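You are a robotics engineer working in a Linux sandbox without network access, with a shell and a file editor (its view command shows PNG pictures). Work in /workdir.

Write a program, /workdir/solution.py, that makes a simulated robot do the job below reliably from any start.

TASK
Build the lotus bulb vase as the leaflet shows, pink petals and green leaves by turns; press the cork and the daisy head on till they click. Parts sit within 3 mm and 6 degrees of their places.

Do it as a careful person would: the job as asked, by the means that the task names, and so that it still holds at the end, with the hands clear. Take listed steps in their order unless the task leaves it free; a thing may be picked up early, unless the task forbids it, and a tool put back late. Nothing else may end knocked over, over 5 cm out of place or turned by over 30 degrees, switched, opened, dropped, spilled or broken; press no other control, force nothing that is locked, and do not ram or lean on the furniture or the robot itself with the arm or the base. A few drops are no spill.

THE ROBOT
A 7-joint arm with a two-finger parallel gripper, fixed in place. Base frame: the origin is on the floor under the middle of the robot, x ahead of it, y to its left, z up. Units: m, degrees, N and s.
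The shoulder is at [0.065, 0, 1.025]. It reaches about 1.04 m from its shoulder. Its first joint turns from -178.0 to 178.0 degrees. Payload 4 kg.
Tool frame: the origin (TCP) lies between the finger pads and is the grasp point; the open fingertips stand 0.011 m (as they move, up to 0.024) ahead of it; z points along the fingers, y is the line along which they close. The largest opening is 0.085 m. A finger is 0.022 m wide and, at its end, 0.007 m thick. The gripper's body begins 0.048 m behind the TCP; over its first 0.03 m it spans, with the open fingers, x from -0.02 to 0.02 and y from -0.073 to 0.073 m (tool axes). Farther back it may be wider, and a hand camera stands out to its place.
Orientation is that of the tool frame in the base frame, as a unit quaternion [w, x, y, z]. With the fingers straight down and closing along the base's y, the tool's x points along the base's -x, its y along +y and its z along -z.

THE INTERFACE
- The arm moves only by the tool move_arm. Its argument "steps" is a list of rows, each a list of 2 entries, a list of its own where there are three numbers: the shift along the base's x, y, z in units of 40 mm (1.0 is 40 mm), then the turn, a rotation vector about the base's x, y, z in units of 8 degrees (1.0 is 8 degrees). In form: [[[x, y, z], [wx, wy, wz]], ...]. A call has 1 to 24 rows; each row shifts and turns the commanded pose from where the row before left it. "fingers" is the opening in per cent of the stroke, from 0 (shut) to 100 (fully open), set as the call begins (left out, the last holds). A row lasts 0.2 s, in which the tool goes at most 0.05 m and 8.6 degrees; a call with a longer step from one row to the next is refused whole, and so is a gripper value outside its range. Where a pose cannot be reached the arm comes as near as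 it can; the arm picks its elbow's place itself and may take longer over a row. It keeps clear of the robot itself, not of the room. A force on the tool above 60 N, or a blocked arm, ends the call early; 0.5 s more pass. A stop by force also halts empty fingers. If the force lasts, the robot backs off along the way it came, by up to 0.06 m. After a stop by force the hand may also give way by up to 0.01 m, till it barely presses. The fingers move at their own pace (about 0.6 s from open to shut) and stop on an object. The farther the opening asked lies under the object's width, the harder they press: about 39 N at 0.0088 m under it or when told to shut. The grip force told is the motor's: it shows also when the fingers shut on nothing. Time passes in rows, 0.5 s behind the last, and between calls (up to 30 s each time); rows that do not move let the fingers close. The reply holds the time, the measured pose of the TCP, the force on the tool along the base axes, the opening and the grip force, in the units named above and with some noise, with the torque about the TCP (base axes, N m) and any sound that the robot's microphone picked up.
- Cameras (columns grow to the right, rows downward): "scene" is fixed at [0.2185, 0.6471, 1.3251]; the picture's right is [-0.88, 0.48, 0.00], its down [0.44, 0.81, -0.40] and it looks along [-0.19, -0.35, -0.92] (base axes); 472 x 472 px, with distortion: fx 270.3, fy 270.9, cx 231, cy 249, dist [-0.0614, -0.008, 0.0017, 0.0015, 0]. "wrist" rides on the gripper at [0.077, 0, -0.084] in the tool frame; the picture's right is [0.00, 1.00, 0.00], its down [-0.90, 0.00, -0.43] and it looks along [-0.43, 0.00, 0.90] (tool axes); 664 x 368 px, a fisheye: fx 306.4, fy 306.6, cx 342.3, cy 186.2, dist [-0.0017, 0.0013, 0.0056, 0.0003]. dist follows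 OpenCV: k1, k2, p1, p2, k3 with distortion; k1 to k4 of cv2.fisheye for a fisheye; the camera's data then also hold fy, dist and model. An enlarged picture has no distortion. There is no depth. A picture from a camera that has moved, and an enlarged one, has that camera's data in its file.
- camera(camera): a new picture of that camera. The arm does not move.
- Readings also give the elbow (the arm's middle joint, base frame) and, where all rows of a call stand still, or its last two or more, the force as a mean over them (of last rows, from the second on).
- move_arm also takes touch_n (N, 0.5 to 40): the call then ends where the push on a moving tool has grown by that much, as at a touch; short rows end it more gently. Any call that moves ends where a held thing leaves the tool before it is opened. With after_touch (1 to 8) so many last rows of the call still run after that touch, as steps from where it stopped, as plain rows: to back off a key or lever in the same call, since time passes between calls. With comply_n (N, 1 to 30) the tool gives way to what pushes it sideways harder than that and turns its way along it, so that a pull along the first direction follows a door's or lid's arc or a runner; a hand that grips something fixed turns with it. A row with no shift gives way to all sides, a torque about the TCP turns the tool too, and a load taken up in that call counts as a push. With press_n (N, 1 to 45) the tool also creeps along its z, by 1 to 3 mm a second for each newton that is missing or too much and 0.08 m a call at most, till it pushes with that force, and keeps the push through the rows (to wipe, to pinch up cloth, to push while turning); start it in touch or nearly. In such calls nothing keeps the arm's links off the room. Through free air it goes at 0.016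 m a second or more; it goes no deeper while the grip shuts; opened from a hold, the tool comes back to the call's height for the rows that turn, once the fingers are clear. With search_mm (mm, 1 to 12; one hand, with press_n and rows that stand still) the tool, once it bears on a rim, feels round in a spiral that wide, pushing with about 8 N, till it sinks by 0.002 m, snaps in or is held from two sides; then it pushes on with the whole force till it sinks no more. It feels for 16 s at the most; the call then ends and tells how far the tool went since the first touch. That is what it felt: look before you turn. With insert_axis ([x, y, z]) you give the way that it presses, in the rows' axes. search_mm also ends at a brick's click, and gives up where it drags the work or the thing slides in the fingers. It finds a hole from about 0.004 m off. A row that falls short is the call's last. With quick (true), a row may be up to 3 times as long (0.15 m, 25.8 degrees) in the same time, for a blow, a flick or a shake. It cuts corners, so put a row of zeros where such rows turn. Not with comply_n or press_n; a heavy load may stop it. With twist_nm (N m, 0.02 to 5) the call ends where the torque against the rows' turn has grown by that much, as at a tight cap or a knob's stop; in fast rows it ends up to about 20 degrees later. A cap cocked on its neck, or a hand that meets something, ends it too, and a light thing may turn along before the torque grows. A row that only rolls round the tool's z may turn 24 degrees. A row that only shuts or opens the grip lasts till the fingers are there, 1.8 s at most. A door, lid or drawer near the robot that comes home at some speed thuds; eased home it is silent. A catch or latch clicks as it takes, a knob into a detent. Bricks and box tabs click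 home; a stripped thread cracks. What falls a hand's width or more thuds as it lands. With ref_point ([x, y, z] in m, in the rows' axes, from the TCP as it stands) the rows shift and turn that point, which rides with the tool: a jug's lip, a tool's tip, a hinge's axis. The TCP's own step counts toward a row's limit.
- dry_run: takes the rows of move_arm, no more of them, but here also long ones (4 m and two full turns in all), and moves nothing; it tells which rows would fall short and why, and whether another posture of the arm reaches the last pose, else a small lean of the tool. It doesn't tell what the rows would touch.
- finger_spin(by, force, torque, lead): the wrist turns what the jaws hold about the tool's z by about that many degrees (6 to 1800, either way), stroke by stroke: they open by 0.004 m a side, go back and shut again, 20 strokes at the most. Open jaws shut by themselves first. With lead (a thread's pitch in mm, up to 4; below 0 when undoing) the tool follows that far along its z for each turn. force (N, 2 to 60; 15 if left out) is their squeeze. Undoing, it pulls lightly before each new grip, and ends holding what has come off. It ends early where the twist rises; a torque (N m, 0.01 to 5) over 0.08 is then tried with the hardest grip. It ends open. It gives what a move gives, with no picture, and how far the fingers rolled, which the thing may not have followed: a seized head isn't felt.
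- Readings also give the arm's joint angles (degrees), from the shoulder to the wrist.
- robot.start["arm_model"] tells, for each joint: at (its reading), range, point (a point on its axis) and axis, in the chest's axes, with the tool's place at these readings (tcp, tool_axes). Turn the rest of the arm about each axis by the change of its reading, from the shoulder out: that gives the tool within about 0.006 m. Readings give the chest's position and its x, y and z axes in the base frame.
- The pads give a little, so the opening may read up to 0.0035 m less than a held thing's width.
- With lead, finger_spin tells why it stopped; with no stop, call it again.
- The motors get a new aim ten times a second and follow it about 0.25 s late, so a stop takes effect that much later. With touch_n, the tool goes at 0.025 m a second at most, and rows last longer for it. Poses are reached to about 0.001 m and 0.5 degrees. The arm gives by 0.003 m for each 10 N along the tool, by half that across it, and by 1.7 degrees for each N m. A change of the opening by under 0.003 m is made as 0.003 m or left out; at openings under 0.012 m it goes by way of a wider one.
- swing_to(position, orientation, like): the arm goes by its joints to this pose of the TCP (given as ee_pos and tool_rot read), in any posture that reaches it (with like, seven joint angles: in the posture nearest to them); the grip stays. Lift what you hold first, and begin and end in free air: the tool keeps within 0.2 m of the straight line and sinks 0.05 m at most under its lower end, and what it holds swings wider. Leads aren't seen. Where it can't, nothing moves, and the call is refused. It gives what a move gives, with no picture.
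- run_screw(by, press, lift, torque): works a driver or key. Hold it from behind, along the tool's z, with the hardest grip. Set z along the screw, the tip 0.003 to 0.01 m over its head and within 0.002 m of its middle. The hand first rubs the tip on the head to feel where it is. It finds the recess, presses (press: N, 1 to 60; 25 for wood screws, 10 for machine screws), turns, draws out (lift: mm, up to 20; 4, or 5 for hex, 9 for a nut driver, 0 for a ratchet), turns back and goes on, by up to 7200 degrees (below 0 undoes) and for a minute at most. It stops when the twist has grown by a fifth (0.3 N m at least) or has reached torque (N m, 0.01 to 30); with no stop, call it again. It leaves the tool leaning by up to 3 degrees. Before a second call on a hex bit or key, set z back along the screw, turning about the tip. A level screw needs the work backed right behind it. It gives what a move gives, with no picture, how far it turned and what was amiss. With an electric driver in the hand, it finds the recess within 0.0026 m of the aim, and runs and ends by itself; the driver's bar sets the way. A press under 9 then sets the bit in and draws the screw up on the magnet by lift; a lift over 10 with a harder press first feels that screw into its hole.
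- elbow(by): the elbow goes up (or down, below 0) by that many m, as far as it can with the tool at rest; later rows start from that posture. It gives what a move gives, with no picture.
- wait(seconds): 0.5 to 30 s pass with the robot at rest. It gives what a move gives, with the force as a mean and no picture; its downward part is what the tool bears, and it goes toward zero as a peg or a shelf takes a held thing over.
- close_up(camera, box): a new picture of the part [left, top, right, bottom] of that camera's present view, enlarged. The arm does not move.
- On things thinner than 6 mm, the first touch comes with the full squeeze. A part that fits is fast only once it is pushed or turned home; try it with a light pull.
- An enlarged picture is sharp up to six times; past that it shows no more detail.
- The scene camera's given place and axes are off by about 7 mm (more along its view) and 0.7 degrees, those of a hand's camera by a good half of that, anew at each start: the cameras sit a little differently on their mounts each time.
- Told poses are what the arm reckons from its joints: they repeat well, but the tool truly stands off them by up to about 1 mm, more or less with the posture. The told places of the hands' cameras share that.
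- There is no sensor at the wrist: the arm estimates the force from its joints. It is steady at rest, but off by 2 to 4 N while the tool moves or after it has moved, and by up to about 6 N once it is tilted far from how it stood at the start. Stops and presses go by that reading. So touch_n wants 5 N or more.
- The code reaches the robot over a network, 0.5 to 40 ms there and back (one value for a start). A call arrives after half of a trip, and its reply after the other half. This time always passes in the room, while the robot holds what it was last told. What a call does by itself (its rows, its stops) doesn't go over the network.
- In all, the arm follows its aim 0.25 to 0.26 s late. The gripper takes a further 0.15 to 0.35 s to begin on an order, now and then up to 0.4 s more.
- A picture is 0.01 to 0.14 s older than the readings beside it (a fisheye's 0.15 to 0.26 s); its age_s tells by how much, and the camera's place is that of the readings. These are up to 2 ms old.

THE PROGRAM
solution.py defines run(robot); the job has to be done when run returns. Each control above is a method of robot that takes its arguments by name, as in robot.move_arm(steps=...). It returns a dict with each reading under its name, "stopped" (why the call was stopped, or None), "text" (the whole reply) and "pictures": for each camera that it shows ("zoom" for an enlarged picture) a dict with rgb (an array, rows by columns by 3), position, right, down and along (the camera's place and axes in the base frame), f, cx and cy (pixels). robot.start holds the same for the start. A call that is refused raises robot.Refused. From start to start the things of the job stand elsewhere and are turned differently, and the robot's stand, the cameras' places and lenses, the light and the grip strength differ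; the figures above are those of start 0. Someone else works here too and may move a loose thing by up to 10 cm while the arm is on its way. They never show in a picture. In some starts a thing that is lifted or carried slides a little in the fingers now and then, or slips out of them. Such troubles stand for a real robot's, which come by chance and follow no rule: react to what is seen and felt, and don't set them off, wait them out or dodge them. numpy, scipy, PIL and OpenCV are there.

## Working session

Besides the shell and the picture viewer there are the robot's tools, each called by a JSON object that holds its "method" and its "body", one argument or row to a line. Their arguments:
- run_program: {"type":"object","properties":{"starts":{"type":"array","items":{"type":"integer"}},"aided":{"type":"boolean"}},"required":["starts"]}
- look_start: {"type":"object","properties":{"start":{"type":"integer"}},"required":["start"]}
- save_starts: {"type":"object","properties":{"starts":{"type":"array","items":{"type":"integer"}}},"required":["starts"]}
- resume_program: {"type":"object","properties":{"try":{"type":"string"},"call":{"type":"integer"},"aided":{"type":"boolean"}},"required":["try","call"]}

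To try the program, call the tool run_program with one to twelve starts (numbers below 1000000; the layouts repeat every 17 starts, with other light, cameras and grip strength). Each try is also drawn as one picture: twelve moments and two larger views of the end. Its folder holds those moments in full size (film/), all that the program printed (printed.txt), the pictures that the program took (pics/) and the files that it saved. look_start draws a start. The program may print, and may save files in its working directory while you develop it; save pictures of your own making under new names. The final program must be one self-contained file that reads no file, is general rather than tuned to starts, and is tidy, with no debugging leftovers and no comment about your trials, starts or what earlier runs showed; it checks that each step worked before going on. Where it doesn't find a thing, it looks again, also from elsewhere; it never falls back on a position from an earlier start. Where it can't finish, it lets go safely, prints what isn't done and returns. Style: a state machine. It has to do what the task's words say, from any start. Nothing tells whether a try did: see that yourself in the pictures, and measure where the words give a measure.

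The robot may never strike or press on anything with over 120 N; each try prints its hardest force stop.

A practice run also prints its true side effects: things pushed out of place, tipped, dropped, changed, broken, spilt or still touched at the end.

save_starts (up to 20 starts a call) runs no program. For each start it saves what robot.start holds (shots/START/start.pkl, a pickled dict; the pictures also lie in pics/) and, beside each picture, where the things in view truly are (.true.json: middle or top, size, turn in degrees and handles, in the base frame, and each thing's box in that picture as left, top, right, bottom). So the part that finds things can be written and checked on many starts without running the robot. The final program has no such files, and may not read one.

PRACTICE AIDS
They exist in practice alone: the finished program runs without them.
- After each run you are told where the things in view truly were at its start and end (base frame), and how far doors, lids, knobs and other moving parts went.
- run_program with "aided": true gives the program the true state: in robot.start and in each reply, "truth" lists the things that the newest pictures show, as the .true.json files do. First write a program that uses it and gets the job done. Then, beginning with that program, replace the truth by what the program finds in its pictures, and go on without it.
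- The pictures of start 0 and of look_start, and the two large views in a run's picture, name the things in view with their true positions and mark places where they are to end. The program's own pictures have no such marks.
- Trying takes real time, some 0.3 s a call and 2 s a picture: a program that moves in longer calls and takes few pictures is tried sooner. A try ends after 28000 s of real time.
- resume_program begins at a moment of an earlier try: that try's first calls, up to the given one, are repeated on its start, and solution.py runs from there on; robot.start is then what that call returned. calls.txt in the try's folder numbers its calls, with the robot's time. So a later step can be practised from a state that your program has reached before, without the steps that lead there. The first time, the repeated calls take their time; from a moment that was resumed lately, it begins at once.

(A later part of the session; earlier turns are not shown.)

{"method": "run_program", "body": {
  "starts": [113,114,115,116,117,118,119,120,121,125,126,143]
}}

```text
start 113: the program ran to its end; ended at 930 s after 568 calls; force stops 0; side effects: none; picture: runs/065_start113/film.png
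truly, at the start (base frame, m): slotted lotus disc middle [0.491, 0.338, 0.774], turned -47.0 degrees; pink craft stick petal middle [0.219, 0.482, 0.812], turned 44.0 degrees; green craft stick leaf middle [0.288, 0.412, 0.801], turned 44.0 degrees; pink craft stick petal middle [0.311, 0.502, 0.812], turned 44.0 degrees; green craft stick leaf middle [0.253, 0.448, 0.801], turned 44.0 degrees; pink craft stick petal middle [0.324, 0.374, 0.812], turned 44.0 degrees; green craft stick leaf middle [0.275, 0.539, 0.801], turned 44.0 degrees; pink craft stick petal middle [0.381, 0.43, 0.812], turned 44.0 degrees; green craft stick leaf middle [0.345, 0.467, 0.801], turned 44.0 degrees; large pearl ring middle [0.523, 0.121, 0.779], turned -45.0 degrees; dabbed bulb middle [0.602, 0.191, 0.825], turned -45.0 degrees; small pearl ring middle [0.572, 0.071, 0.778], turned -45.0 degrees; flower stem middle [0.661, 0.152, 0.807], turned -45.0 degrees; cork middle [0.673, 0.051, 0.779], turned -107.0 degrees; daisy head middle [0.701, 0.203, 0.771], turned -134.0 degrees; trimmings board middle [0.601, 0.106, 0.77], turned -45.0 degrees
truly, at the end (base frame, m): slotted lotus disc middle [0.491, 0.338, 0.774], turned -47.0 degrees; pink craft stick petal middle [0.446, 0.295, 0.807], turned -47.0 degrees; green craft stick leaf middle [0.493, 0.396, 0.797], turned 178.0 degrees; pink craft stick petal middle [0.535, 0.292, 0.807], turned -137.0 degrees; green craft stick leaf middle [0.49, 0.28, 0.797], turned 178.0 degrees; pink craft stick petal middle [0.448, 0.384, 0.807], turned 43.0 degrees; green craft stick leaf middle [0.55, 0.336, 0.797], turned -92.0 degrees; pink craft stick petal middle [0.537, 0.381, 0.807], turned -47.0 degrees; green craft stick leaf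 middle [0.433, 0.339, 0.797], turned 88.0 degrees; dabbed bulb middle [0.491, 0.337, 0.833], turned -32.0 degrees; small pearl ring middle [0.491, 0.337, 0.857], turned -61.0 degrees; flower stem middle [0.491, 0.337, 0.921], turned -32.0 degrees; cork middle [0.491, 0.337, 0.889], turned -128.0 degrees; daisy head middle [0.491, 0.337, 0.963], turned -107.0 degrees; petal board middle [0.299, 0.457, 0.769], turned -46.0 degrees; lotus leaflet middle [0.617, 0.547, 0.893], turned -53.0 degrees
truly, parts that move: turntable plate turns from 0 (shut) to 360 (open) degrees: -0 at the start, -0 to -0 on the way, -0 at the end
The vase is built.
calls 568 shots 117 cpu 97

start 114: the program ran to its end; ended at 876 s after 530 calls; force stops 0; side effects: none; picture: runs/065_start114/film.png
truly, at the start (base frame, m): slotted lotus disc middle [0.467, 0.298, 0.774], turned 137.0 degrees; pink craft stick petal middle [0.181, 0.47, 0.812], turned 46.0 degrees; green craft stick leaf middle [0.252, 0.401, 0.801], turned 46.0 degrees; pink craft stick petal middle [0.273, 0.492, 0.812], turned 46.0 degrees; green craft stick leaf middle [0.216, 0.436, 0.801], turned 46.0 degrees; pink craft stick petal middle [0.289, 0.365, 0.812], turned 46.0 degrees; green craft stick leaf middle [0.236, 0.529, 0.801], turned 46.0 degrees; pink craft stick petal middle [0.345, 0.422, 0.812], turned 46.0 degrees; green craft stick leaf middle [0.307, 0.459, 0.801], turned 46.0 degrees; large pearl ring middle [0.524, 0.105, 0.779], turned -42.0 degrees; dabbed bulb middle [0.598, 0.179, 0.825], turned -42.0 degrees; small pearl ring middle [0.576, 0.058, 0.778], turned -42.0 degrees; flower stem middle [0.66, 0.144, 0.807], turned -42.0 degrees; cork middle [0.669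, 0.204, 0.779], turned 31.0 degrees; daisy head middle [0.423, 0.103, 0.771], turned -7.0 degrees; petal board middle [0.262, 0.447, 0.769], turned -44.0 degrees
truly, at the end (base frame, m): slotted lotus disc middle [0.467, 0.298, 0.774], turned 137.0 degrees; pink craft stick petal middle [0.51, 0.344, 0.807], turned -43.0 degrees; green craft stick leaf middle [0.525, 0.3, 0.797], turned 92.0 degrees; pink craft stick petal middle [0.421, 0.341, 0.807], turned 47.0 degrees; green craft stick leaf middle [0.409, 0.296, 0.797], turned 92.0 degrees; pink craft stick petal middle [0.513, 0.255, 0.807], turned 47.0 degrees; green craft stick leaf middle [0.469, 0.24, 0.797], turned -178.0 degrees; pink craft stick petal middle [0.424, 0.252, 0.807], turned 137.0 degrees; green craft stick leaf middle [0.465, 0.356, 0.797], turned 2.0 degrees; large pearl ring middle [0.467, 0.298, 0.784], turned -21.0 degrees; dabbed bulb middle [0.467, 0.298, 0.833], turned -26.0 degrees; small pearl ring middle [0.467, 0.298, 0.857], turned -10.0 degrees; flower stem middle [0.467, 0.298, 0.921], turned -26.0 degrees; cork middle [0.467, 0.298, 0.889], turned 70.0 degrees; daisy head middle [0.467, 0.298, 0.963], turned -57.0 degrees; lotus leaflet middle [0.575, 0.581, 0.893], turned -43.0 degrees
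truly, parts that move: tweezers arm turns from 0 (shut) to 4 (open) degrees: -0 at the start, -0 to -0 on the way, -0 at the end; turntable plate turns from 0 (shut) to 360 (open) degrees: -0 at the start, -0 to -0 on the way, -0 at the end
The vase is built.
calls 530 shots 117 cpu 91

start 115: the program ran to its end; ended at 951 s after 558 calls; force stops 0; side effects: none; picture: runs/065_start115/film.png
truly, at the start (base frame, m): slotted lotus disc middle [0.461, 0.425, 0.774], turned -53.0 degrees; pink craft stick petal middle [0.202, 0.586, 0.812], turned 48.0 degrees; green craft stick leaf middle [0.274, 0.52, 0.801], turned 48.0 degrees; pink craft stick petal middle [0.293, 0.612, 0.812], turned 48.0 degrees; green craft stick leaf middle [0.237, 0.554, 0.801], turned 48.0 degrees; pink craft stick petal middle [0.313, 0.485, 0.812], turned 48.0 degrees; green craft stick leaf middle [0.254, 0.647, 0.801], turned 48.0 degrees; pink craft stick petal middle [0.367, 0.544, 0.812], turned 48.0 degrees; green craft stick leaf middle [0.328, 0.579, 0.801], turned 48.0 degrees; large pearl ring middle [0.53, 0.269, 0.779], turned -45.0 degrees; dabbed bulb middle [0.784, 0.419, 0.786], turned -65.0 degrees; small pearl ring middle [0.58, 0.219, 0.778], turned -45.0 degrees; cork middle [0.771, 0.233, 0.772], turned -125.0 degrees; daisy head middle [0.498, 0.182, 0.779], turned -120.0 degrees; trimmings board middle [0.608, 0.255, 0.77], turned -45.0 degrees
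truly, at the end (base frame, m): slotted lotus disc middle [0.462, 0.425, 0.774], turned -53.0 degrees; pink craft stick petal middle [0.512, 0.463, 0.807], turned 127.0 degrees; green craft stick leaf middle [0.454, 0.367, 0.797], turned 172.0 degrees; pink craft stick petal middle [0.5, 0.374, 0.807], turned 37.0 degrees; green craft stick leaf middle [0.47, 0.482, 0.797], turned 172.0 degrees; pink craft stick petal middle [0.424, 0.475, 0.807], turned 37.0 degrees; green craft stick leaf middle [0.519, 0.416, 0.797], turned -98.0 degrees; pink craft stick petal middle [0.411, 0.387, 0.807], turned 127.0 degrees; green craft stick leaf middle [0.404, 0.433, 0.797], turned 82.0 degrees; large pearl ring middle [0.461, 0.425, 0.784], turned -15.0 degrees; dabbed bulb middle [0.461, 0.425, 0.833], turned 55.0 degrees; small pearl ring middle [0.461, 0.425, 0.857], turned -96.0 degrees; flower stem middle [0.461, 0.425, 0.921], turned -26.0 degrees; cork middle [0.461, 0.425, 0.889], turned -93.0 degrees; daisy head middle [0.461, 0.425, 0.963], turned -101.0 degrees; petal board middle [0.283, 0.566, 0.769], turned -42.0 degrees
truly, parts that move: tweezers arm turns from 0 (shut) to 4 (open) degrees: -0 at the start, -0 to -0 on the way, -0 at the end
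The vase is built.
calls 558 shots 119 cpu 93

start 116: the program ran to its end; ended at 1024 s after 599 calls; force stops 0; side effects: none; picture: runs/065_start116/film.png
truly, at the start (base frame, m): slotted lotus disc middle [0.392, 0.357, 0.774], turned -38.0 degrees; pink craft stick petal middle [0.143, 0.573, 0.812], turned 46.0 degrees; green craft stick leaf middle [0.213, 0.505, 0.801], turned 46.0 degrees; pink craft stick petal middle [0.235, 0.595, 0.812], turned 46.0 degrees; green craft stick leaf middle [0.177, 0.54, 0.801], turned 46.0 degrees; pink craft stick petal middle [0.25, 0.468, 0.812], turned 46.0 degrees; green craft stick leaf middle [0.197, 0.632, 0.801], turned 46.0 degrees; pink craft stick petal middle [0.306, 0.526, 0.812], turned 46.0 degrees; green craft stick leaf middle [0.269, 0.562, 0.801], turned 46.0 degrees; large pearl ring middle [0.453, 0.2, 0.779], turned -45.0 degrees; dabbed bulb middle [0.682, 0.366, 0.786], turned -53.0 degrees; small pearl ring middle [0.502, 0.15, 0.778], turned -45.0 degrees; flower stem middle [0.591, 0.231, 0.807], turned -45.0 degrees; cork middle [0.38, 0.168, 0.779], turned -129.0 degrees; daisy head middle [0.488, 0.032, 0.771], turned 159.0 degrees; trimmings board middle [0.531, 0.186, 0.77], turned -45.0 degrees
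truly, at the end (base frame, m): slotted lotus disc middle [0.392, 0.357, 0.774], turned -38.0 degrees; pink craft stick petal middle [0.353, 0.308, 0.807], turned -38.0 degrees; green craft stick leaf middle [0.45, 0.364, 0.797], turned -83.0 degrees; pink craft stick petal middle [0.431, 0.406, 0.807], turned -38.0 degrees; green craft stick leaf middle [0.334, 0.35, 0.797], turned 97.0 degrees; pink craft stick petal middle [0.343, 0.397, 0.807], turned 52.0 degrees; green craft stick leaf middle [0.385, 0.415, 0.797], turned -173.0 degrees; pink craft stick petal middle [0.441, 0.318, 0.807], turned 52.0 degrees; green craft stick leaf middle [0.399, 0.299, 0.797], turned -173.0 degrees; dabbed bulb middle [0.391, 0.357, 0.833], turned 26.0 degrees; small pearl ring middle [0.391, 0.357, 0.857], turned -81.0 degrees; flower stem middle [0.392, 0.358, 0.921], turned -24.0 degrees; cork middle [0.391, 0.357, 0.889], turned -92.0 degrees; daisy head middle [0.393, 0.358, 0.963], turned -159.0 degrees; lotus leaflet middle [0.545, 0.6, 0.893], turned -46.0 degrees; trimmings board middle [0.531, 0.185, 0.77], turned -45.0 degrees
The vase is built.
calls 599 shots 121 cpu 101

start 117: the program ran to its end; ended at 941 s after 552 calls; force stops 0; side effects: none; picture: runs/065_start117/film.png
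truly, at the start (base frame, m): slotted lotus disc middle [0.558, 0.383, 0.774], turned -38.0 degrees; pink craft stick petal middle [0.285, 0.574, 0.812], turned 44.0 degrees; green craft stick leaf middle [0.353, 0.504, 0.801], turned 44.0 degrees; pink craft stick petal middle [0.377, 0.594, 0.812], turned 44.0 degrees; green craft stick leaf middle [0.318, 0.54, 0.801], turned 44.0 degrees; pink craft stick petal middle [0.389, 0.466, 0.812], turned 44.0 degrees; green craft stick leaf middle [0.341, 0.631, 0.801], turned 44.0 degrees; pink craft stick petal middle [0.446, 0.522, 0.812], turned 44.0 degrees; green craft stick leaf middle [0.41, 0.559, 0.801], turned 44.0 degrees; large pearl ring middle [0.631, 0.221, 0.779], turned -43.0 degrees; dabbed bulb middle [0.705, 0.294, 0.825], turned -43.0 degrees; small pearl ring middle [0.682, 0.173, 0.778], turned -43.0 degrees; cork middle [0.638, 0.103, 0.779], turned -123.0 degrees; daisy head middle [0.761, 0.155, 0.779], turned -43.0 degrees
truly, at the end (base frame, m): slotted lotus disc middle [0.558, 0.383, 0.774], turned -38.0 degrees; green craft stick leaf middle [0.5, 0.376, 0.797], turned -83.0 degrees; pink craft stick petal middle [0.509, 0.422, 0.807], turned -128.0 degrees; green craft stick leaf middle [0.551, 0.441, 0.797], turned 7.0 degrees; pink craft stick petal middle [0.608, 0.344, 0.807], turned 52.0 degrees; green craft stick leaf middle [0.616, 0.39, 0.797], turned -83.0 degrees; pink craft stick petal middle [0.519, 0.334, 0.807], turned -38.0 degrees; green craft stick leaf middle [0.565, 0.325, 0.797], turned 7.0 degrees; large pearl ring middle [0.557, 0.383, 0.784], turned -107.0 degrees; dabbed bulb middle [0.559, 0.383, 0.833], turned 24.0 degrees; small pearl ring middle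 [0.559, 0.383, 0.857], turned 40.0 degrees; flower stem middle [0.559, 0.383, 0.921], turned -35.0 degrees; cork middle [0.559, 0.383, 0.889], turned -95.0 degrees; daisy head middle [0.559, 0.383, 0.963], turned -39.0 degrees; petal board middle [0.364, 0.549, 0.769], turned -46.0 degrees
The vase is built.
calls 552 shots 116 cpu 94

start 118: the program ran to its end; ended at 981 s after 587 calls; force stops 0; side effects: none; picture: runs/065_start118/film.png
truly, at the start (base frame, m): slotted lotus disc middle [0.505, 0.337, 0.774], turned -150.0 degrees; pink craft stick petal middle [0.178, 0.487, 0.812], turned 42.0 degrees; green craft stick leaf middle [0.244, 0.414, 0.801], turned 42.0 degrees; pink craft stick petal middle [0.271, 0.503, 0.812], turned 42.0 degrees; green craft stick leaf middle [0.21, 0.451, 0.801], turned 42.0 degrees; pink craft stick petal middle [0.279, 0.375, 0.812], turned 42.0 degrees; green craft stick leaf middle [0.236, 0.542, 0.801], turned 42.0 degrees; pink craft stick petal middle [0.338, 0.429, 0.812], turned 42.0 degrees; green craft stick leaf middle [0.303, 0.468, 0.801], turned 42.0 degrees; large pearl ring middle [0.528, 0.118, 0.779], turned -43.0 degrees; dabbed bulb middle [0.747, 0.305, 0.786], turned 137.0 degrees; small pearl ring middle [0.579, 0.07, 0.778], turned -43.0 degrees; flower stem middle [0.664, 0.155, 0.807], turned -43.0 degrees; cork middle [0.522, 0.03, 0.779], turned 31.0 degrees; daisy head middle [0.452, 0.092, 0.779], turned -134.0 degrees; petal board middle [0.257, 0.459, 0.769], turned -48.0 degrees
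truly, at the end (base frame, m): slotted lotus disc middle [0.505, 0.337, 0.774], turned -150.0 degrees; pink craft stick petal middle [0.559, 0.368, 0.807], turned 120.0 degrees; green craft stick leaf middle [0.49, 0.28, 0.797], turned 165.0 degrees; pink craft stick petal middle [0.536, 0.282, 0.807], turned 30.0 degrees; green craft stick leaf middle [0.519, 0.393, 0.797], turned 165.0 degrees; pink craft stick petal middle [0.473, 0.391, 0.807], turned 30.0 degrees; green craft stick leaf middle [0.561, 0.322, 0.797], turned 75.0 degrees; pink craft stick petal middle [0.45, 0.305, 0.807], turned 120.0 degrees; green craft stick leaf middle [0.448, 0.351, 0.797], turned 75.0 degrees; dabbed bulb middle [0.504, 0.337, 0.833], turned 162.0 degrees; small pearl ring middle [0.504, 0.337, 0.857], turned 60.0 degrees; flower stem middle [0.505, 0.338, 0.921], turned -8.0 degrees; cork middle [0.504, 0.337, 0.889], turned 70.0 degrees; daisy head middle [0.506, 0.338, 0.963], turned -104.0 degrees; lotus leaflet middle [0.624, 0.557, 0.893], turned -45.0 degrees; trimmings board middle [0.606, 0.106, 0.77], turned -43.0 degrees
The vase is built.
calls 587 shots 122 cpu 98

start 119: the program ran to its end; ended at 998 s after 563 calls; force stops 0; side effects: none; picture: runs/065_start119/film.png
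truly, at the start (base frame, m): slotted lotus disc middle [0.407, 0.462, 0.774], turned 140.0 degrees; pink craft stick petal middle [0.111, 0.598, 0.812], turned 48.0 degrees; green craft stick leaf middle [0.184, 0.532, 0.801], turned 48.0 degrees; pink craft stick petal middle [0.202, 0.624, 0.812], turned 48.0 degrees; green craft stick leaf middle [0.147, 0.566, 0.801], turned 48.0 degrees; pink craft stick petal middle [0.222, 0.498, 0.812], turned 48.0 degrees; pink craft stick petal middle [0.276, 0.557, 0.812], turned 48.0 degrees; green craft stick leaf middle [0.237, 0.592, 0.801], turned 48.0 degrees; large pearl ring middle [0.46, 0.269, 0.779], turned -45.0 degrees; dabbed bulb middle [0.566, 0.405, 0.823], turned 107.0 degrees; small pearl ring middle [0.509, 0.219, 0.778], turned -45.0 degrees; flower stem middle [0.597, 0.301, 0.807], turned -45.0 degrees; cork middle [0.663, 0.171, 0.772], turned 66.0 degrees; daisy head middle [0.435, 0.157, 0.775], turned 100.0 degrees; trimmings board middle [0.537, 0.255, 0.77], turned -45.0 degrees
truly, at the end (base frame, m): slotted lotus disc middle [0.407, 0.462, 0.774], turned 140.0 degrees; pink craft stick petal middle [0.448, 0.51, 0.807], turned -40.0 degrees; green craft stick leaf middle [0.413, 0.404, 0.797], turned 5.0 degrees; pink craft stick petal middle [0.359, 0.502, 0.807], turned 50.0 degrees; green craft stick leaf middle [0.402, 0.52, 0.797], turned 5.0 degrees; pink craft stick petal middle [0.455, 0.422, 0.807], turned 50.0 degrees; green craft stick leaf middle [0.465, 0.468, 0.797], turned -85.0 degrees; pink craft stick petal middle [0.367, 0.414, 0.808], turned -40.0 degrees; green craft stick leaf middle [0.349, 0.456, 0.797], turned 95.0 degrees; dabbed bulb middle [0.407, 0.463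, 0.833], turned 134.0 degrees; small pearl ring middle [0.407, 0.463, 0.857], turned 37.0 degrees; flower stem middle [0.407, 0.463, 0.921], turned -27.0 degrees; cork middle [0.407, 0.463, 0.889], turned 133.0 degrees; daisy head middle [0.406, 0.463, 0.963], turned -69.0 degrees; trimmings board middle [0.537, 0.255, 0.77], turned -45.0 degrees; petal board middle [0.192, 0.578, 0.769], turned -42.0 degrees
491 Setback: the daisy is not where it was
The vase is built.
calls 563 shots 121 cpu 114

start 120: the program ran to its end; ended at 934 s after 569 calls; force stops 0; side effects: none; picture: runs/065_start120/film.png
truly, at the start (base frame, m): slotted lotus disc middle [0.377, 0.407, 0.774], turned -42.0 degrees; pink craft stick petal middle [0.093, 0.596, 0.812], turned 38.0 degrees; green craft stick leaf middle [0.154, 0.519, 0.801], turned 38.0 degrees; pink craft stick petal middle [0.187, 0.606, 0.812], turned 38.0 degrees; green craft stick leaf middle [0.123, 0.558, 0.801], turned 38.0 degrees; pink craft stick petal middle [0.186, 0.478, 0.812], turned 38.0 degrees; green craft stick leaf middle [0.155, 0.647, 0.801], turned 38.0 degrees; pink craft stick petal middle [0.249, 0.528, 0.812], turned 38.0 degrees; green craft stick leaf middle [0.216, 0.568, 0.801], turned 38.0 degrees; large pearl ring middle [0.421, 0.232, 0.779], turned -47.0 degrees; dabbed bulb middle [0.501, 0.3, 0.825], turned -47.0 degrees; small pearl ring middle [0.469, 0.181, 0.778], turned -47.0 degrees; flower stem middle [0.56, 0.26, 0.807], turned -47.0 degrees; cork middle [0.598, 0.361, 0.771], turned 75.0 degrees; daisy head middle [0.546, 0.157, 0.779], turned -47.0 degrees; petal board middle [0.17, 0.563, 0.769], turned -52.0 degrees
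truly, at the end (base frame, m): slotted lotus disc middle [0.377, 0.407, 0.774], turned -42.0 degrees; pink craft stick petal middle [0.335, 0.36, 0.807], turned -42.0 degrees; green craft stick leaf middle [0.374, 0.465, 0.797], turned 3.0 degrees; pink craft stick petal middle [0.42, 0.454, 0.807], turned -42.0 degrees; green craft stick leaf middle [0.436, 0.41, 0.797], turned 93.0 degrees; pink craft stick petal middle [0.331, 0.449, 0.807], turned 48.0 degrees; green craft stick leaf middle [0.38, 0.349, 0.797], turned 3.0 degrees; pink craft stick petal middle [0.424, 0.364, 0.807], turned 48.0 degrees; green craft stick leaf middle [0.319, 0.404, 0.797], turned 93.0 degrees; dabbed bulb middle [0.377, 0.407, 0.833], turned -37.0 degrees; small pearl ring middle [0.377, 0.407, 0.858], turned -38.0 degrees; flower stem middle [0.378, 0.407, 0.921], turned -23.0 degrees; cork middle [0.377, 0.407, 0.889], turned -110.0 degrees; daisy head middle [0.379, 0.407, 0.963], turned -12.0 degrees; trimmings board middle [0.498, 0.215, 0.77], turned -47.0 degrees; lotus leaflet middle [0.491, 0.681, 0.893], turned -52.0 degrees
The vase is built.
calls 569 shots 120 cpu 92

start 121: the program ran to its end; ended at 946 s after 571 calls; force stops 0; side effects: none; picture: runs/065_start121/film.png
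truly, at the start (base frame, m): slotted lotus disc middle [0.451, 0.411, 0.774], turned -43.0 degrees; pink craft stick petal middle [0.179, 0.602, 0.812], turned 51.0 degrees; green craft stick leaf middle [0.255, 0.54, 0.801], turned 51.0 degrees; green craft stick leaf middle [0.216, 0.572, 0.801], turned 51.0 degrees; pink craft stick petal middle [0.295, 0.508, 0.812], turned 51.0 degrees; green craft stick leaf middle [0.228, 0.666, 0.801], turned 51.0 degrees; pink craft stick petal middle [0.346, 0.57, 0.812], turned 51.0 degrees; green craft stick leaf middle [0.305, 0.603, 0.801], turned 51.0 degrees; large pearl ring middle [0.532, 0.261, 0.779], turned -49.0 degrees; dabbed bulb middle [0.762, 0.429, 0.786], turned 136.0 degrees; small pearl ring middle [0.578, 0.208, 0.778], turned -49.0 degrees; cork middle [0.601, 0.101, 0.779], turned 177.0 degrees; daisy head middle [0.429, 0.238, 0.771], turned -7.0 degrees; petal board middle [0.261, 0.587, 0.769], turned -39.0 degrees
truly, at the end (base frame, m): slotted lotus disc middle [0.451, 0.411, 0.774], turned -43.0 degrees; pink craft stick petal middle [0.494, 0.457, 0.807], turned -43.0 degrees; green craft stick leaf middle [0.453, 0.353, 0.797], turned 2.0 degrees; pink craft stick petal middle [0.497, 0.368, 0.807], turned 47.0 degrees; green craft stick leaf middle [0.509, 0.413, 0.797], turned -88.0 degrees; pink craft stick petal middle [0.405, 0.454, 0.807], turned 47.0 degrees; green craft stick leaf middle [0.449, 0.469, 0.797], turned 2.0 degrees; pink craft stick petal middle [0.407, 0.365, 0.807], turned -43.0 degrees; green craft stick leaf middle [0.393, 0.409, 0.797], turned 92.0 degrees; dabbed bulb middle [0.451, 0.411, 0.833], turned 150.0 degrees; small pearl ring middle [0.451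, 0.411, 0.857], turned -102.0 degrees; flower stem middle [0.451, 0.411, 0.921], turned -23.0 degrees; cork middle [0.451, 0.411, 0.889], turned -154.0 degrees; daisy head middle [0.452, 0.411, 0.963], turned 1.0 degrees; trimmings board middle [0.609, 0.242, 0.77], turned -49.0 degrees; petal board middle [0.261, 0.587, 0.769], turned -39.0 degrees
The vase is built.
calls 571 shots 121 cpu 99

start 125: the program ran to its end; ended at 1656 s after 907 calls; force stops 0; side effects: none; picture: runs/065_start125/film.png
truly, at the start (base frame, m): slotted lotus disc middle [0.461, 0.296, 0.774], turned -49.0 degrees; green craft stick leaf middle [0.274, 0.422, 0.801], turned 55.0 degrees; pink craft stick petal middle [0.28, 0.515, 0.812], turned 55.0 degrees; green craft stick leaf middle [0.233, 0.451, 0.801], turned 55.0 degrees; pink craft stick petal middle [0.316, 0.393, 0.812], turned 55.0 degrees; pink craft stick petal middle [0.362, 0.458, 0.812], turned 55.0 degrees; green craft stick leaf middle [0.319, 0.488, 0.801], turned 55.0 degrees; large pearl ring middle [0.527, 0.141, 0.779], turned -46.0 degrees; dabbed bulb middle [0.607, 0.21, 0.825], turned -46.0 degrees; small pearl ring middle [0.575, 0.09, 0.778], turned -46.0 degrees; cork middle [0.761, 0.136, 0.779], turned 72.0 degrees; daisy head middle [0.73, 0.197, 0.775], turned -53.0 degrees; trimmings board middle [0.604, 0.125, 0.77], turned -46.0 degrees
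truly, at the end (base frame, m): slotted lotus disc middle [0.461, 0.296, 0.774], turned -49.0 degrees; pink craft stick petal middle [0.414, 0.254, 0.807], turned -49.0 degrees; green craft stick leaf middle [0.274, 0.422, 0.801], turned 55.0 degrees; pink craft stick petal middle [0.575, 0.125, 0.769], turned 71.0 degrees; green craft stick leaf middle [0.233, 0.451, 0.801], turned 55.0 degrees; pink craft stick petal middle [0.502, 0.249, 0.807], turned 41.0 degrees; green craft stick leaf middle [0.237, 0.545, 0.801], turned 55.0 degrees; pink craft stick petal middle [0.419, 0.343, 0.807], turned 41.0 degrees; green craft stick leaf middle [0.319, 0.488, 0.801], turned 55.0 degrees; large pearl ring middle [0.461, 0.296, 0.784], turned -72.0 degrees; dabbed bulb middle [0.46, 0.295, 0.833], turned -30.0 degrees; small pearl ring middle [0.46, 0.295, 0.857], turned -73.0 degrees; flower stem middle [0.695, 0.006, 0.807], turned -94.0 degrees; cork middle [0.46, 0.295, 0.889], turned 49.0 degrees; daisy head middle [0.822, 0.232, 0.771], turned -12.0 degrees; lotus leaflet middle [0.635, 0.53, 0.893], turned -44.0 degrees
truly, parts that move: tweezers arm turns from 0 (shut) to 4 (open) degrees: -0 at the start, -0 to -0 on the way, -0 at the end; turntable plate turns from 0 (shut) to 360 (open) degrees: -0 at the start, -0 to -0 on the way, -0 at the end
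196 Setback: the hand did not get where it should (stopped in row 1: the held thing left the tool; the commanded pose is now the measured one)
233 Setback: the hand did not get where it should (stopped in row 15: the held thing left the tool; the commanded pose is now the measured one)
268 Setback: the hand did not get where it should (stopped in row 13: the held thing left the tool; the commanded pose is now the measured one)
281 Setback: there is no way to move the petal
300 Setback: there is no way to move the petal
347 Setback: the trimmings board is not where it was
349 Setback: the hand did not get where it should (stopped in row 10: the held thing left the tool; the commanded pose is now the measured one)
470 Setback: the fingers missed the petal
492 Setback: the fingers missed the petal
516 Setback: the fingers missed the petal
537 Setback: the fingers missed the petal
559 Setback: the fingers missed the petal
581 Setback: the fingers missed the petal
607 Setback: the fingers missed the petal
632 Setback: the fingers missed the petal
657 Setback: the fingers missed the petal
679 Setback: the fingers met something on the way to the petal
700 Setback: the fingers met something on the way to the petal
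721 Setback: the fingers met something on the way to the petal
749 Setback: the fingers met something on the way to the petal
768 Setback: the fingers met something on the way to the petal
792 Setback: the fingers missed the petal
811 Setback: the fingers met something on the way to the petal
836 Setback: the fingers missed the petal
858 Setback: the fingers met something on the way to the petal
879 Setback: the fingers met something on the way to the petal
902 Setback: the fingers missed the petal
Not done: petal, leaf, leaf, leaf, leaf, stem, daisy.
calls 907 shots 175 cpu 204

start 126: the program ran to its end; ended at 1010 s after 600 calls; force stops 0; side effects: none; picture: runs/065_start126/film.png
truly, at the start (base frame, m): slotted lotus disc middle [0.592, 0.353, 0.774], turned -142.0 degrees; pink craft stick petal middle [0.307, 0.535, 0.812], turned 48.0 degrees; green craft stick leaf middle [0.379, 0.469, 0.801], turned 48.0 degrees; pink craft stick petal middle [0.397, 0.561, 0.812], turned 48.0 degrees; green craft stick leaf middle [0.342, 0.503, 0.801], turned 48.0 degrees; pink craft stick petal middle [0.418, 0.434, 0.812], turned 48.0 degrees; green craft stick leaf middle [0.359, 0.596, 0.801], turned 48.0 degrees; pink craft stick petal middle [0.471, 0.494, 0.812], turned 48.0 degrees; green craft stick leaf middle [0.433, 0.529, 0.801], turned 48.0 degrees; large pearl ring middle [0.636, 0.163, 0.779], turned -45.0 degrees; dabbed bulb middle [0.83, 0.325, 0.786], turned -49.0 degrees; small pearl ring middle [0.686, 0.113, 0.778], turned -45.0 degrees; flower stem middle [0.774, 0.195, 0.807], turned -45.0 degrees; cork middle [0.703, -0.022, 0.779], turned -143.0 degrees; daisy head middle [0.576, 0.113, 0.779], turned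 94.0 degrees; trimmings board middle [0.714, 0.149, 0.77], turned -45.0 degrees
truly, at the end (base frame, m): slotted lotus disc middle [0.592, 0.353, 0.774], turned -142.0 degrees; pink craft stick petal middle [0.641, 0.392, 0.807], turned -52.0 degrees; green craft stick leaf middle [0.534, 0.36, 0.797], turned 83.0 degrees; pink craft stick petal middle [0.631, 0.303, 0.807], turned 38.0 degrees; green craft stick leaf middle [0.65, 0.345, 0.797], turned -97.0 degrees; pink craft stick petal middle [0.553, 0.402, 0.807], turned 38.0 degrees; green craft stick leaf middle [0.599, 0.411, 0.797], turned -7.0 degrees; pink craft stick petal middle [0.542, 0.315, 0.807], turned -52.0 degrees; green craft stick leaf middle [0.585, 0.295, 0.797], turned -7.0 degrees; large pearl ring middle [0.592, 0.353, 0.784], turned -46.0 degrees; dabbed bulb middle [0.592, 0.352, 0.833], turned 56.0 degrees; small pearl ring middle [0.592, 0.352, 0.857], turned 72.0 degrees; flower stem middle [0.592, 0.353, 0.921], turned -40.0 degrees; cork middle [0.592, 0.352, 0.889], turned -100.0 degrees; daisy head middle [0.593, 0.353, 0.963], turned 112.0 degrees; petal board middle [0.388, 0.516, 0.769], turned -42.0 degrees
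71 Setback: there is no way to move the bulb
The vase is built.
calls 600 shots 126 cpu 113

start 143: the program ran to its end; ended at 1446 s after 849 calls; force stops 0; side effects: none; picture: runs/065_start143/film.png
truly, at the start (base frame, m): slotted lotus disc middle [0.592, 0.353, 0.774], turned -142.0 degrees; pink craft stick petal middle [0.307, 0.535, 0.812], turned 48.0 degrees; green craft stick leaf middle [0.379, 0.469, 0.801], turned 48.0 degrees; pink craft stick petal middle [0.397, 0.561, 0.812], turned 48.0 degrees; green craft stick leaf middle [0.342, 0.503, 0.801], turned 48.0 degrees; pink craft stick petal middle [0.418, 0.434, 0.812], turned 48.0 degrees; green craft stick leaf middle [0.359, 0.596, 0.801], turned 48.0 degrees; pink craft stick petal middle [0.471, 0.494, 0.812], turned 48.0 degrees; green craft stick leaf middle [0.433, 0.529, 0.801], turned 48.0 degrees; large pearl ring middle [0.636, 0.163, 0.779], turned -45.0 degrees; dabbed bulb middle [0.83, 0.325, 0.786], turned -49.0 degrees; small pearl ring middle [0.686, 0.113, 0.778], turned -45.0 degrees; flower stem middle [0.774, 0.195, 0.807], turned -45.0 degrees; cork middle [0.703, -0.022, 0.779], turned -143.0 degrees; daisy head middle [0.576, 0.113, 0.779], turned 94.0 degrees; petal board middle [0.388, 0.516, 0.769], turned -42.0 degrees
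truly, at the end (base frame, m): slotted lotus disc middle [0.592, 0.353, 0.774], turned -142.0 degrees; pink craft stick petal middle [0.641, 0.392, 0.807], turned -52.0 degrees; green craft stick leaf middle [0.534, 0.36, 0.797], turned 83.0 degrees; pink craft stick petal middle [0.553, 0.403, 0.807], turned 38.0 degrees; green craft stick leaf middle [0.65, 0.346, 0.797], turned -97.0 degrees; pink craft stick petal middle [0.631, 0.304, 0.807], turned 38.0 degrees; green craft stick leaf middle [0.599, 0.411, 0.797], turned -7.0 degrees; pink craft stick petal middle [0.543, 0.314, 0.807], turned -52.0 degrees; green craft stick leaf middle [0.585, 0.295, 0.797], turned -7.0 degrees; large pearl ring middle [0.592, 0.354, 0.784], turned -15.0 degrees; dabbed bulb middle [0.592, 0.353, 0.833], turned 79.0 degrees; small pearl ring middle [0.592, 0.353, 0.857], turned 40.0 degrees; flower stem middle [0.591, 0.353, 0.921], turned -55.0 degrees; cork middle [0.592, 0.353, 0.889], turned 150.0 degrees; daisy head middle [0.591, 0.353, 0.963], turned 113.0 degrees; petal board middle [0.388, 0.516, 0.769], turned -42.0 degrees
69 Setback: there is no way to move the bulb
181 Setback: the cork is not where it was
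550 Setback: the leaf does not go in
715 Setback: the leaf does not go in
The vase is built.
calls 849 shots 137 cpu 125
```

```bash
cd /workdir; cp -r src tmp/src_065; python3 story.py 065_start125 | cut -c1-700; python3 story.py 065_start143 | cut -c1-400; awk '/#2[6-9][0-9] cpu|#3[0-9][0-9] cpu/{p=1} /^LOCATE petal #3[5-9]/{c++} p&&c<1' runs/065_start125/log.txt | cut -c1-200 | grep -v "^       at" | head -90
```

```text
== 065_start125
large ring #46: p0/0>disc
bulb #74: p0/0>disc
small ring #102: p0/0>bulb
cork #130: p10/10>bulb PRESS
petal #185: p5/7>disc !196 SLIP; st 1.06/0.81 [244 485 779 ] t90 st 1.04/0.66 [244 485 779 ] t90
petal #220: p78/12>trimmings !233 SLIP; st 0.94/0.84 [483 129 768] t90 st 0.87/0.87 [483 130 768] t90
petal #255: p65/25>trimmings !268 SLIP; st 1.02/0.85 [522 132 773] t91
petal #281: !281 no way to move the petal; DRAG st 1.00/0.82 [507 121 772] t90
petal #300: !300 no way to move the petal; DRAG st 1.03/0.78 [505 120 772] t84 st 1.01/0.77 [505 120 772] t84
petal #328: p65/19>trimmings !347 trimmings board is not whe; !349 SLIP; st 0.88/0.75 [572 131 774] t94
petal #362: p0/4>disc
petal #390: p0/4>disc
petal #423: p20/17>disc
petal #461: p60/34>petal !470 fingers missed the petal; st 0.89/0.65 [572 131 775 ] t94
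petal #484: p60/30>petal !492 fingers missed the petal; st 0.89/0.73 [572 130 774] t93
petal #505: p60/30>petal !516 fingers missed the petal; st 0.98/0.64 [571 130 773] t92
petal #529: p60/30>petal !537 fingers missed the petal; st 0.89/0.74 [572 130 774] t92
petal #550: p60/30>petal !559 fingers missed the petal; st 0.99/0.60 [571 130 773] t90
petal #572: p60/30>petal !581 fingers missed the petal; st 0.90/0.65 [571 130 773] t89
petal #594: p78/11>trimmings !607 fingers missed the petal; st 0.92/0.77 [570 129 772] t88
petal #620: p115/27>trimmings !632 fingers missed the petal; st 0.99/0.54 [571 130 772] t86
petal #645: p115/29>trimmings !657 fingers missed the petal; st 0.94/0.66 [573 129 771] t86
petal #671: p115/29>trimmings !679 fingers met something on t; st 0.98/0.63 [573 129 771] t86
petal #692: p78/8>trimmings !700 fingers met something on t; st 0.93/0.72 [573 129 771] t86
petal #713: p102/16>trimmings !721 fingers met something on t; st 0.92/0.70 [573 129 771] t87
petal #733: p78/9>trimmings !749 fingers met something on t; st 0.99/0.69 [573 129 770] t88
petal #761: p115/28>trimmings !768 fingers met something on t; st 0.93/0.64 [573 129 770] t88
petal #780: p102/14>trimmings !792 fingers missed the petal; st 0.90/0.76 [575 126 770] t88
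petal #804: p78/10>trimmings !811 fingers met something on t; st 0.85/0.65 [575 126 770] t88
petal #825: p102/14>trimmings !836 fingers missed the petal; st 0.89/0.67 [571 121 768] t90
petal #851: p102/12>trimmings !858 fingers met something on t; st 0.88/0.65 [572 121 769] t89
petal #870: p78/11>trimmings !879 fingers met something on t; st 0.96/0.60 [571 121 768] t90
petal #893: p115/25>trimmings !902 fingers missed the petal; GIVE_UP
== 065_start143
large ring #46: p0/0>disc
bulb #69: !69 no way to move the bulb; DRAG st 0.82/0.60 [856 302 787] t104 st 0.72/0.52 [856 303 788] t105
bulb #96: p120/31>table p40/66>disc
small ring #146: p0/0>bulb
cork #177: conf-NO !181 is not where it was; st 0.77/0.63 [718 -57 772] t90 st 0.84/0.51 [718 -56 772] t89
cork #203: p30/60>bulb PRESS
petal #270: p5/6>disc
petal #297: p0/3>disc
petal #335: p10/6>disc
petal #372: p25/28>disc
leaf #427: p10/10>disc
leaf #464: p10/12>disc !550 does not go in;
leaf #584: p30/31>disc
leaf #625: p30/30>disc !715 does not go in;
stem #772: p10/10>cork
daisy #808: p0/0>stem
GRASP petal #260 cpu 66
     #262 5 {'touch_n': 7} z799.7 F [0.5, -0.7, 1.9] w24.0 0.1 |  | 
     #263 8 {'touch_n': 9} z798.9 F [1.5, -0.5, 0.6] w24.0 0.1 |  | 
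     #264 2 {'touch_n': 7} z796.3 F [0.7, -0.4, 0.9] w24.0 0.1 |  | 
     #265 5 {} z794.2 F [-1.8, -1.7, 11.5] w24.0 0.6 |  | 
     #266 3 {'fingers': 10.588235294117649} z794.6 F [-0.2, -2.6, 11.7] w17.5 37.0 |  | 
CARRY petal #267 cpu 66
     #268 24 {} z838.2 F [-0.4, -0.6, 0.9] w8.1 0.2 | stopped in row 13: the held thing left the tool | 
RECOVER petal #268 cpu 67 the hand did not get where it should (stopped in row 13: the held thing left the tool; the commanded pose is now the measured one)
   short 18.64
STAND_BACK petal #268 cpu 67
LOCATE petal #271 cpu 67
   study petal True 1.02/0.85 [522.4 132.8 773.1] axis az 45 tilt 90.6 x tilt 117.2 sunk -0.3 from [526. 127. 781.] shots [58, 59, 60] cpu 68
CHOOSE petal #281 cpu 68
APPROACH petal #281 cpu 68
RECOVER petal #281 cpu 69 there is no way to move the petal
DRAG petal #281 cpu 69
     #282 3 {'fingers': 0.0} z932.1 F [-1.7, -0.5, -0.6] w0.0 37.3 |  | 
     #284 14 {'touch_n': 5} z800.8 F [-0.6, 1.6, 0.8] w0.0 36.2 | stopped in row 13: the force on the tool changed by as much as was asked | 
     #286 9 {'touch_n': 12} z800.4 F [1.8, 1.4, 5.5] w0.0 36.7 |  | 
STAND_BACK petal #287 cpu 71
LOCATE petal #290 cpu 71
   study petal True 1.00/0.82 [507.7 121.6 772.3] axis az 41 tilt 89.6 x tilt 116.1 sunk 0.4 from [506. 117. 773.] shots [61, 62, 63] cpu 72
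CHOOSE petal #300 cpu 72
APPROACH petal #300 cpu 72
RECOVER petal #300 cpu 73 there is no way to move the petal
DRAG petal #300 cpu 73
     #301 3 {'fingers': 0.0} z925.3 F [-0.9, -0.9, 1.0] w0.0 36.7 |  | 
     #303 14 {'touch_n': 5} z800.6 F [0.7, 0.7, 0.2] w0.0 37.1 | stopped in row 14: the force on the tool changed by as much as was asked | 
     #305 17 {'touch_n': 12} z796.8 F [-0.5, 0.0, -1.1] w0.0 36.6 |  | 
STAND_BACK petal #306 cpu 75
LOCATE petal #309 cpu 75
   study petal True 1.03/0.78 [505.8 120.6 772.7] axis az 43 tilt 84.3 x tilt 90.9 sunk 0.6 from [472.  85. 772.] shots [64, 65, 66] cpu 79
   study petal True 1.01/0.77 [505.7 120.7 772.7] axis az 43 tilt 84.3 x tilt 90.7 sunk 0.7 from [506. 121. 773.] shots [67, 68, 69] cpu 83
CHOOSE petal #328 cpu 83
APPROACH petal #328 cpu 83
   plan w18 cost 3.80 lean 19->25 roll 18->-39 final ('trimmings board', None) [ -0.  -27.5  28.2] pitch 65 open 24 cpu 84
   confirm petal True 1.01/0.83 [505.6 120.6 772.7] tilt 84.2 moved [-0. -0.  0.] shot 70
GRASP petal #334 cpu 84
     #336 5 {'touch_n': 7} z801.0 F [-0.6, -0.4, 0.1] w24.0 0.0 |  | 
     #337 2 {'touch_n': 7} z798.5 F [-0.4, -0.3, 0.5] w24.0 0.1 |  | 
     #339 3 {'fingers': 10.588235294117649} z794.4 F [-2.0, 0.1, 7.7] w18.1 39.9 |  | 
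CARRY petal #340 cpu 84
   measure petal 0.97/0.90 [-1.81  2.34  0.49] mm [ 6.2  3.3 -0.4] deg shot 72 of 1 off axis [44]
RECOVER petal #347 cpu 86 the trimmings board is not where it was
   short 0.29
BACK_OUT petal #347 cpu 86
   plan w18 cost 0.00 lean -1->19 roll 84->84 final ('trimmings board', None) [ 0.  23.9 25.7] pitch 71 open 18 cpu 87
CARRY petal #348 cpu 87
     #349 24 {} z839.3 F [0.0, 0.4, -0.2] w8.1 0.0 | stopped in row 10: the held thing left the tool | 
RECOVER petal #349 cpu 87 the hand did not get where it should (stopped in row 10: the held thing left the tool; the commanded pose is now the measured one)
   short 70.65
STAND_BACK petal #349 cpu 87
```

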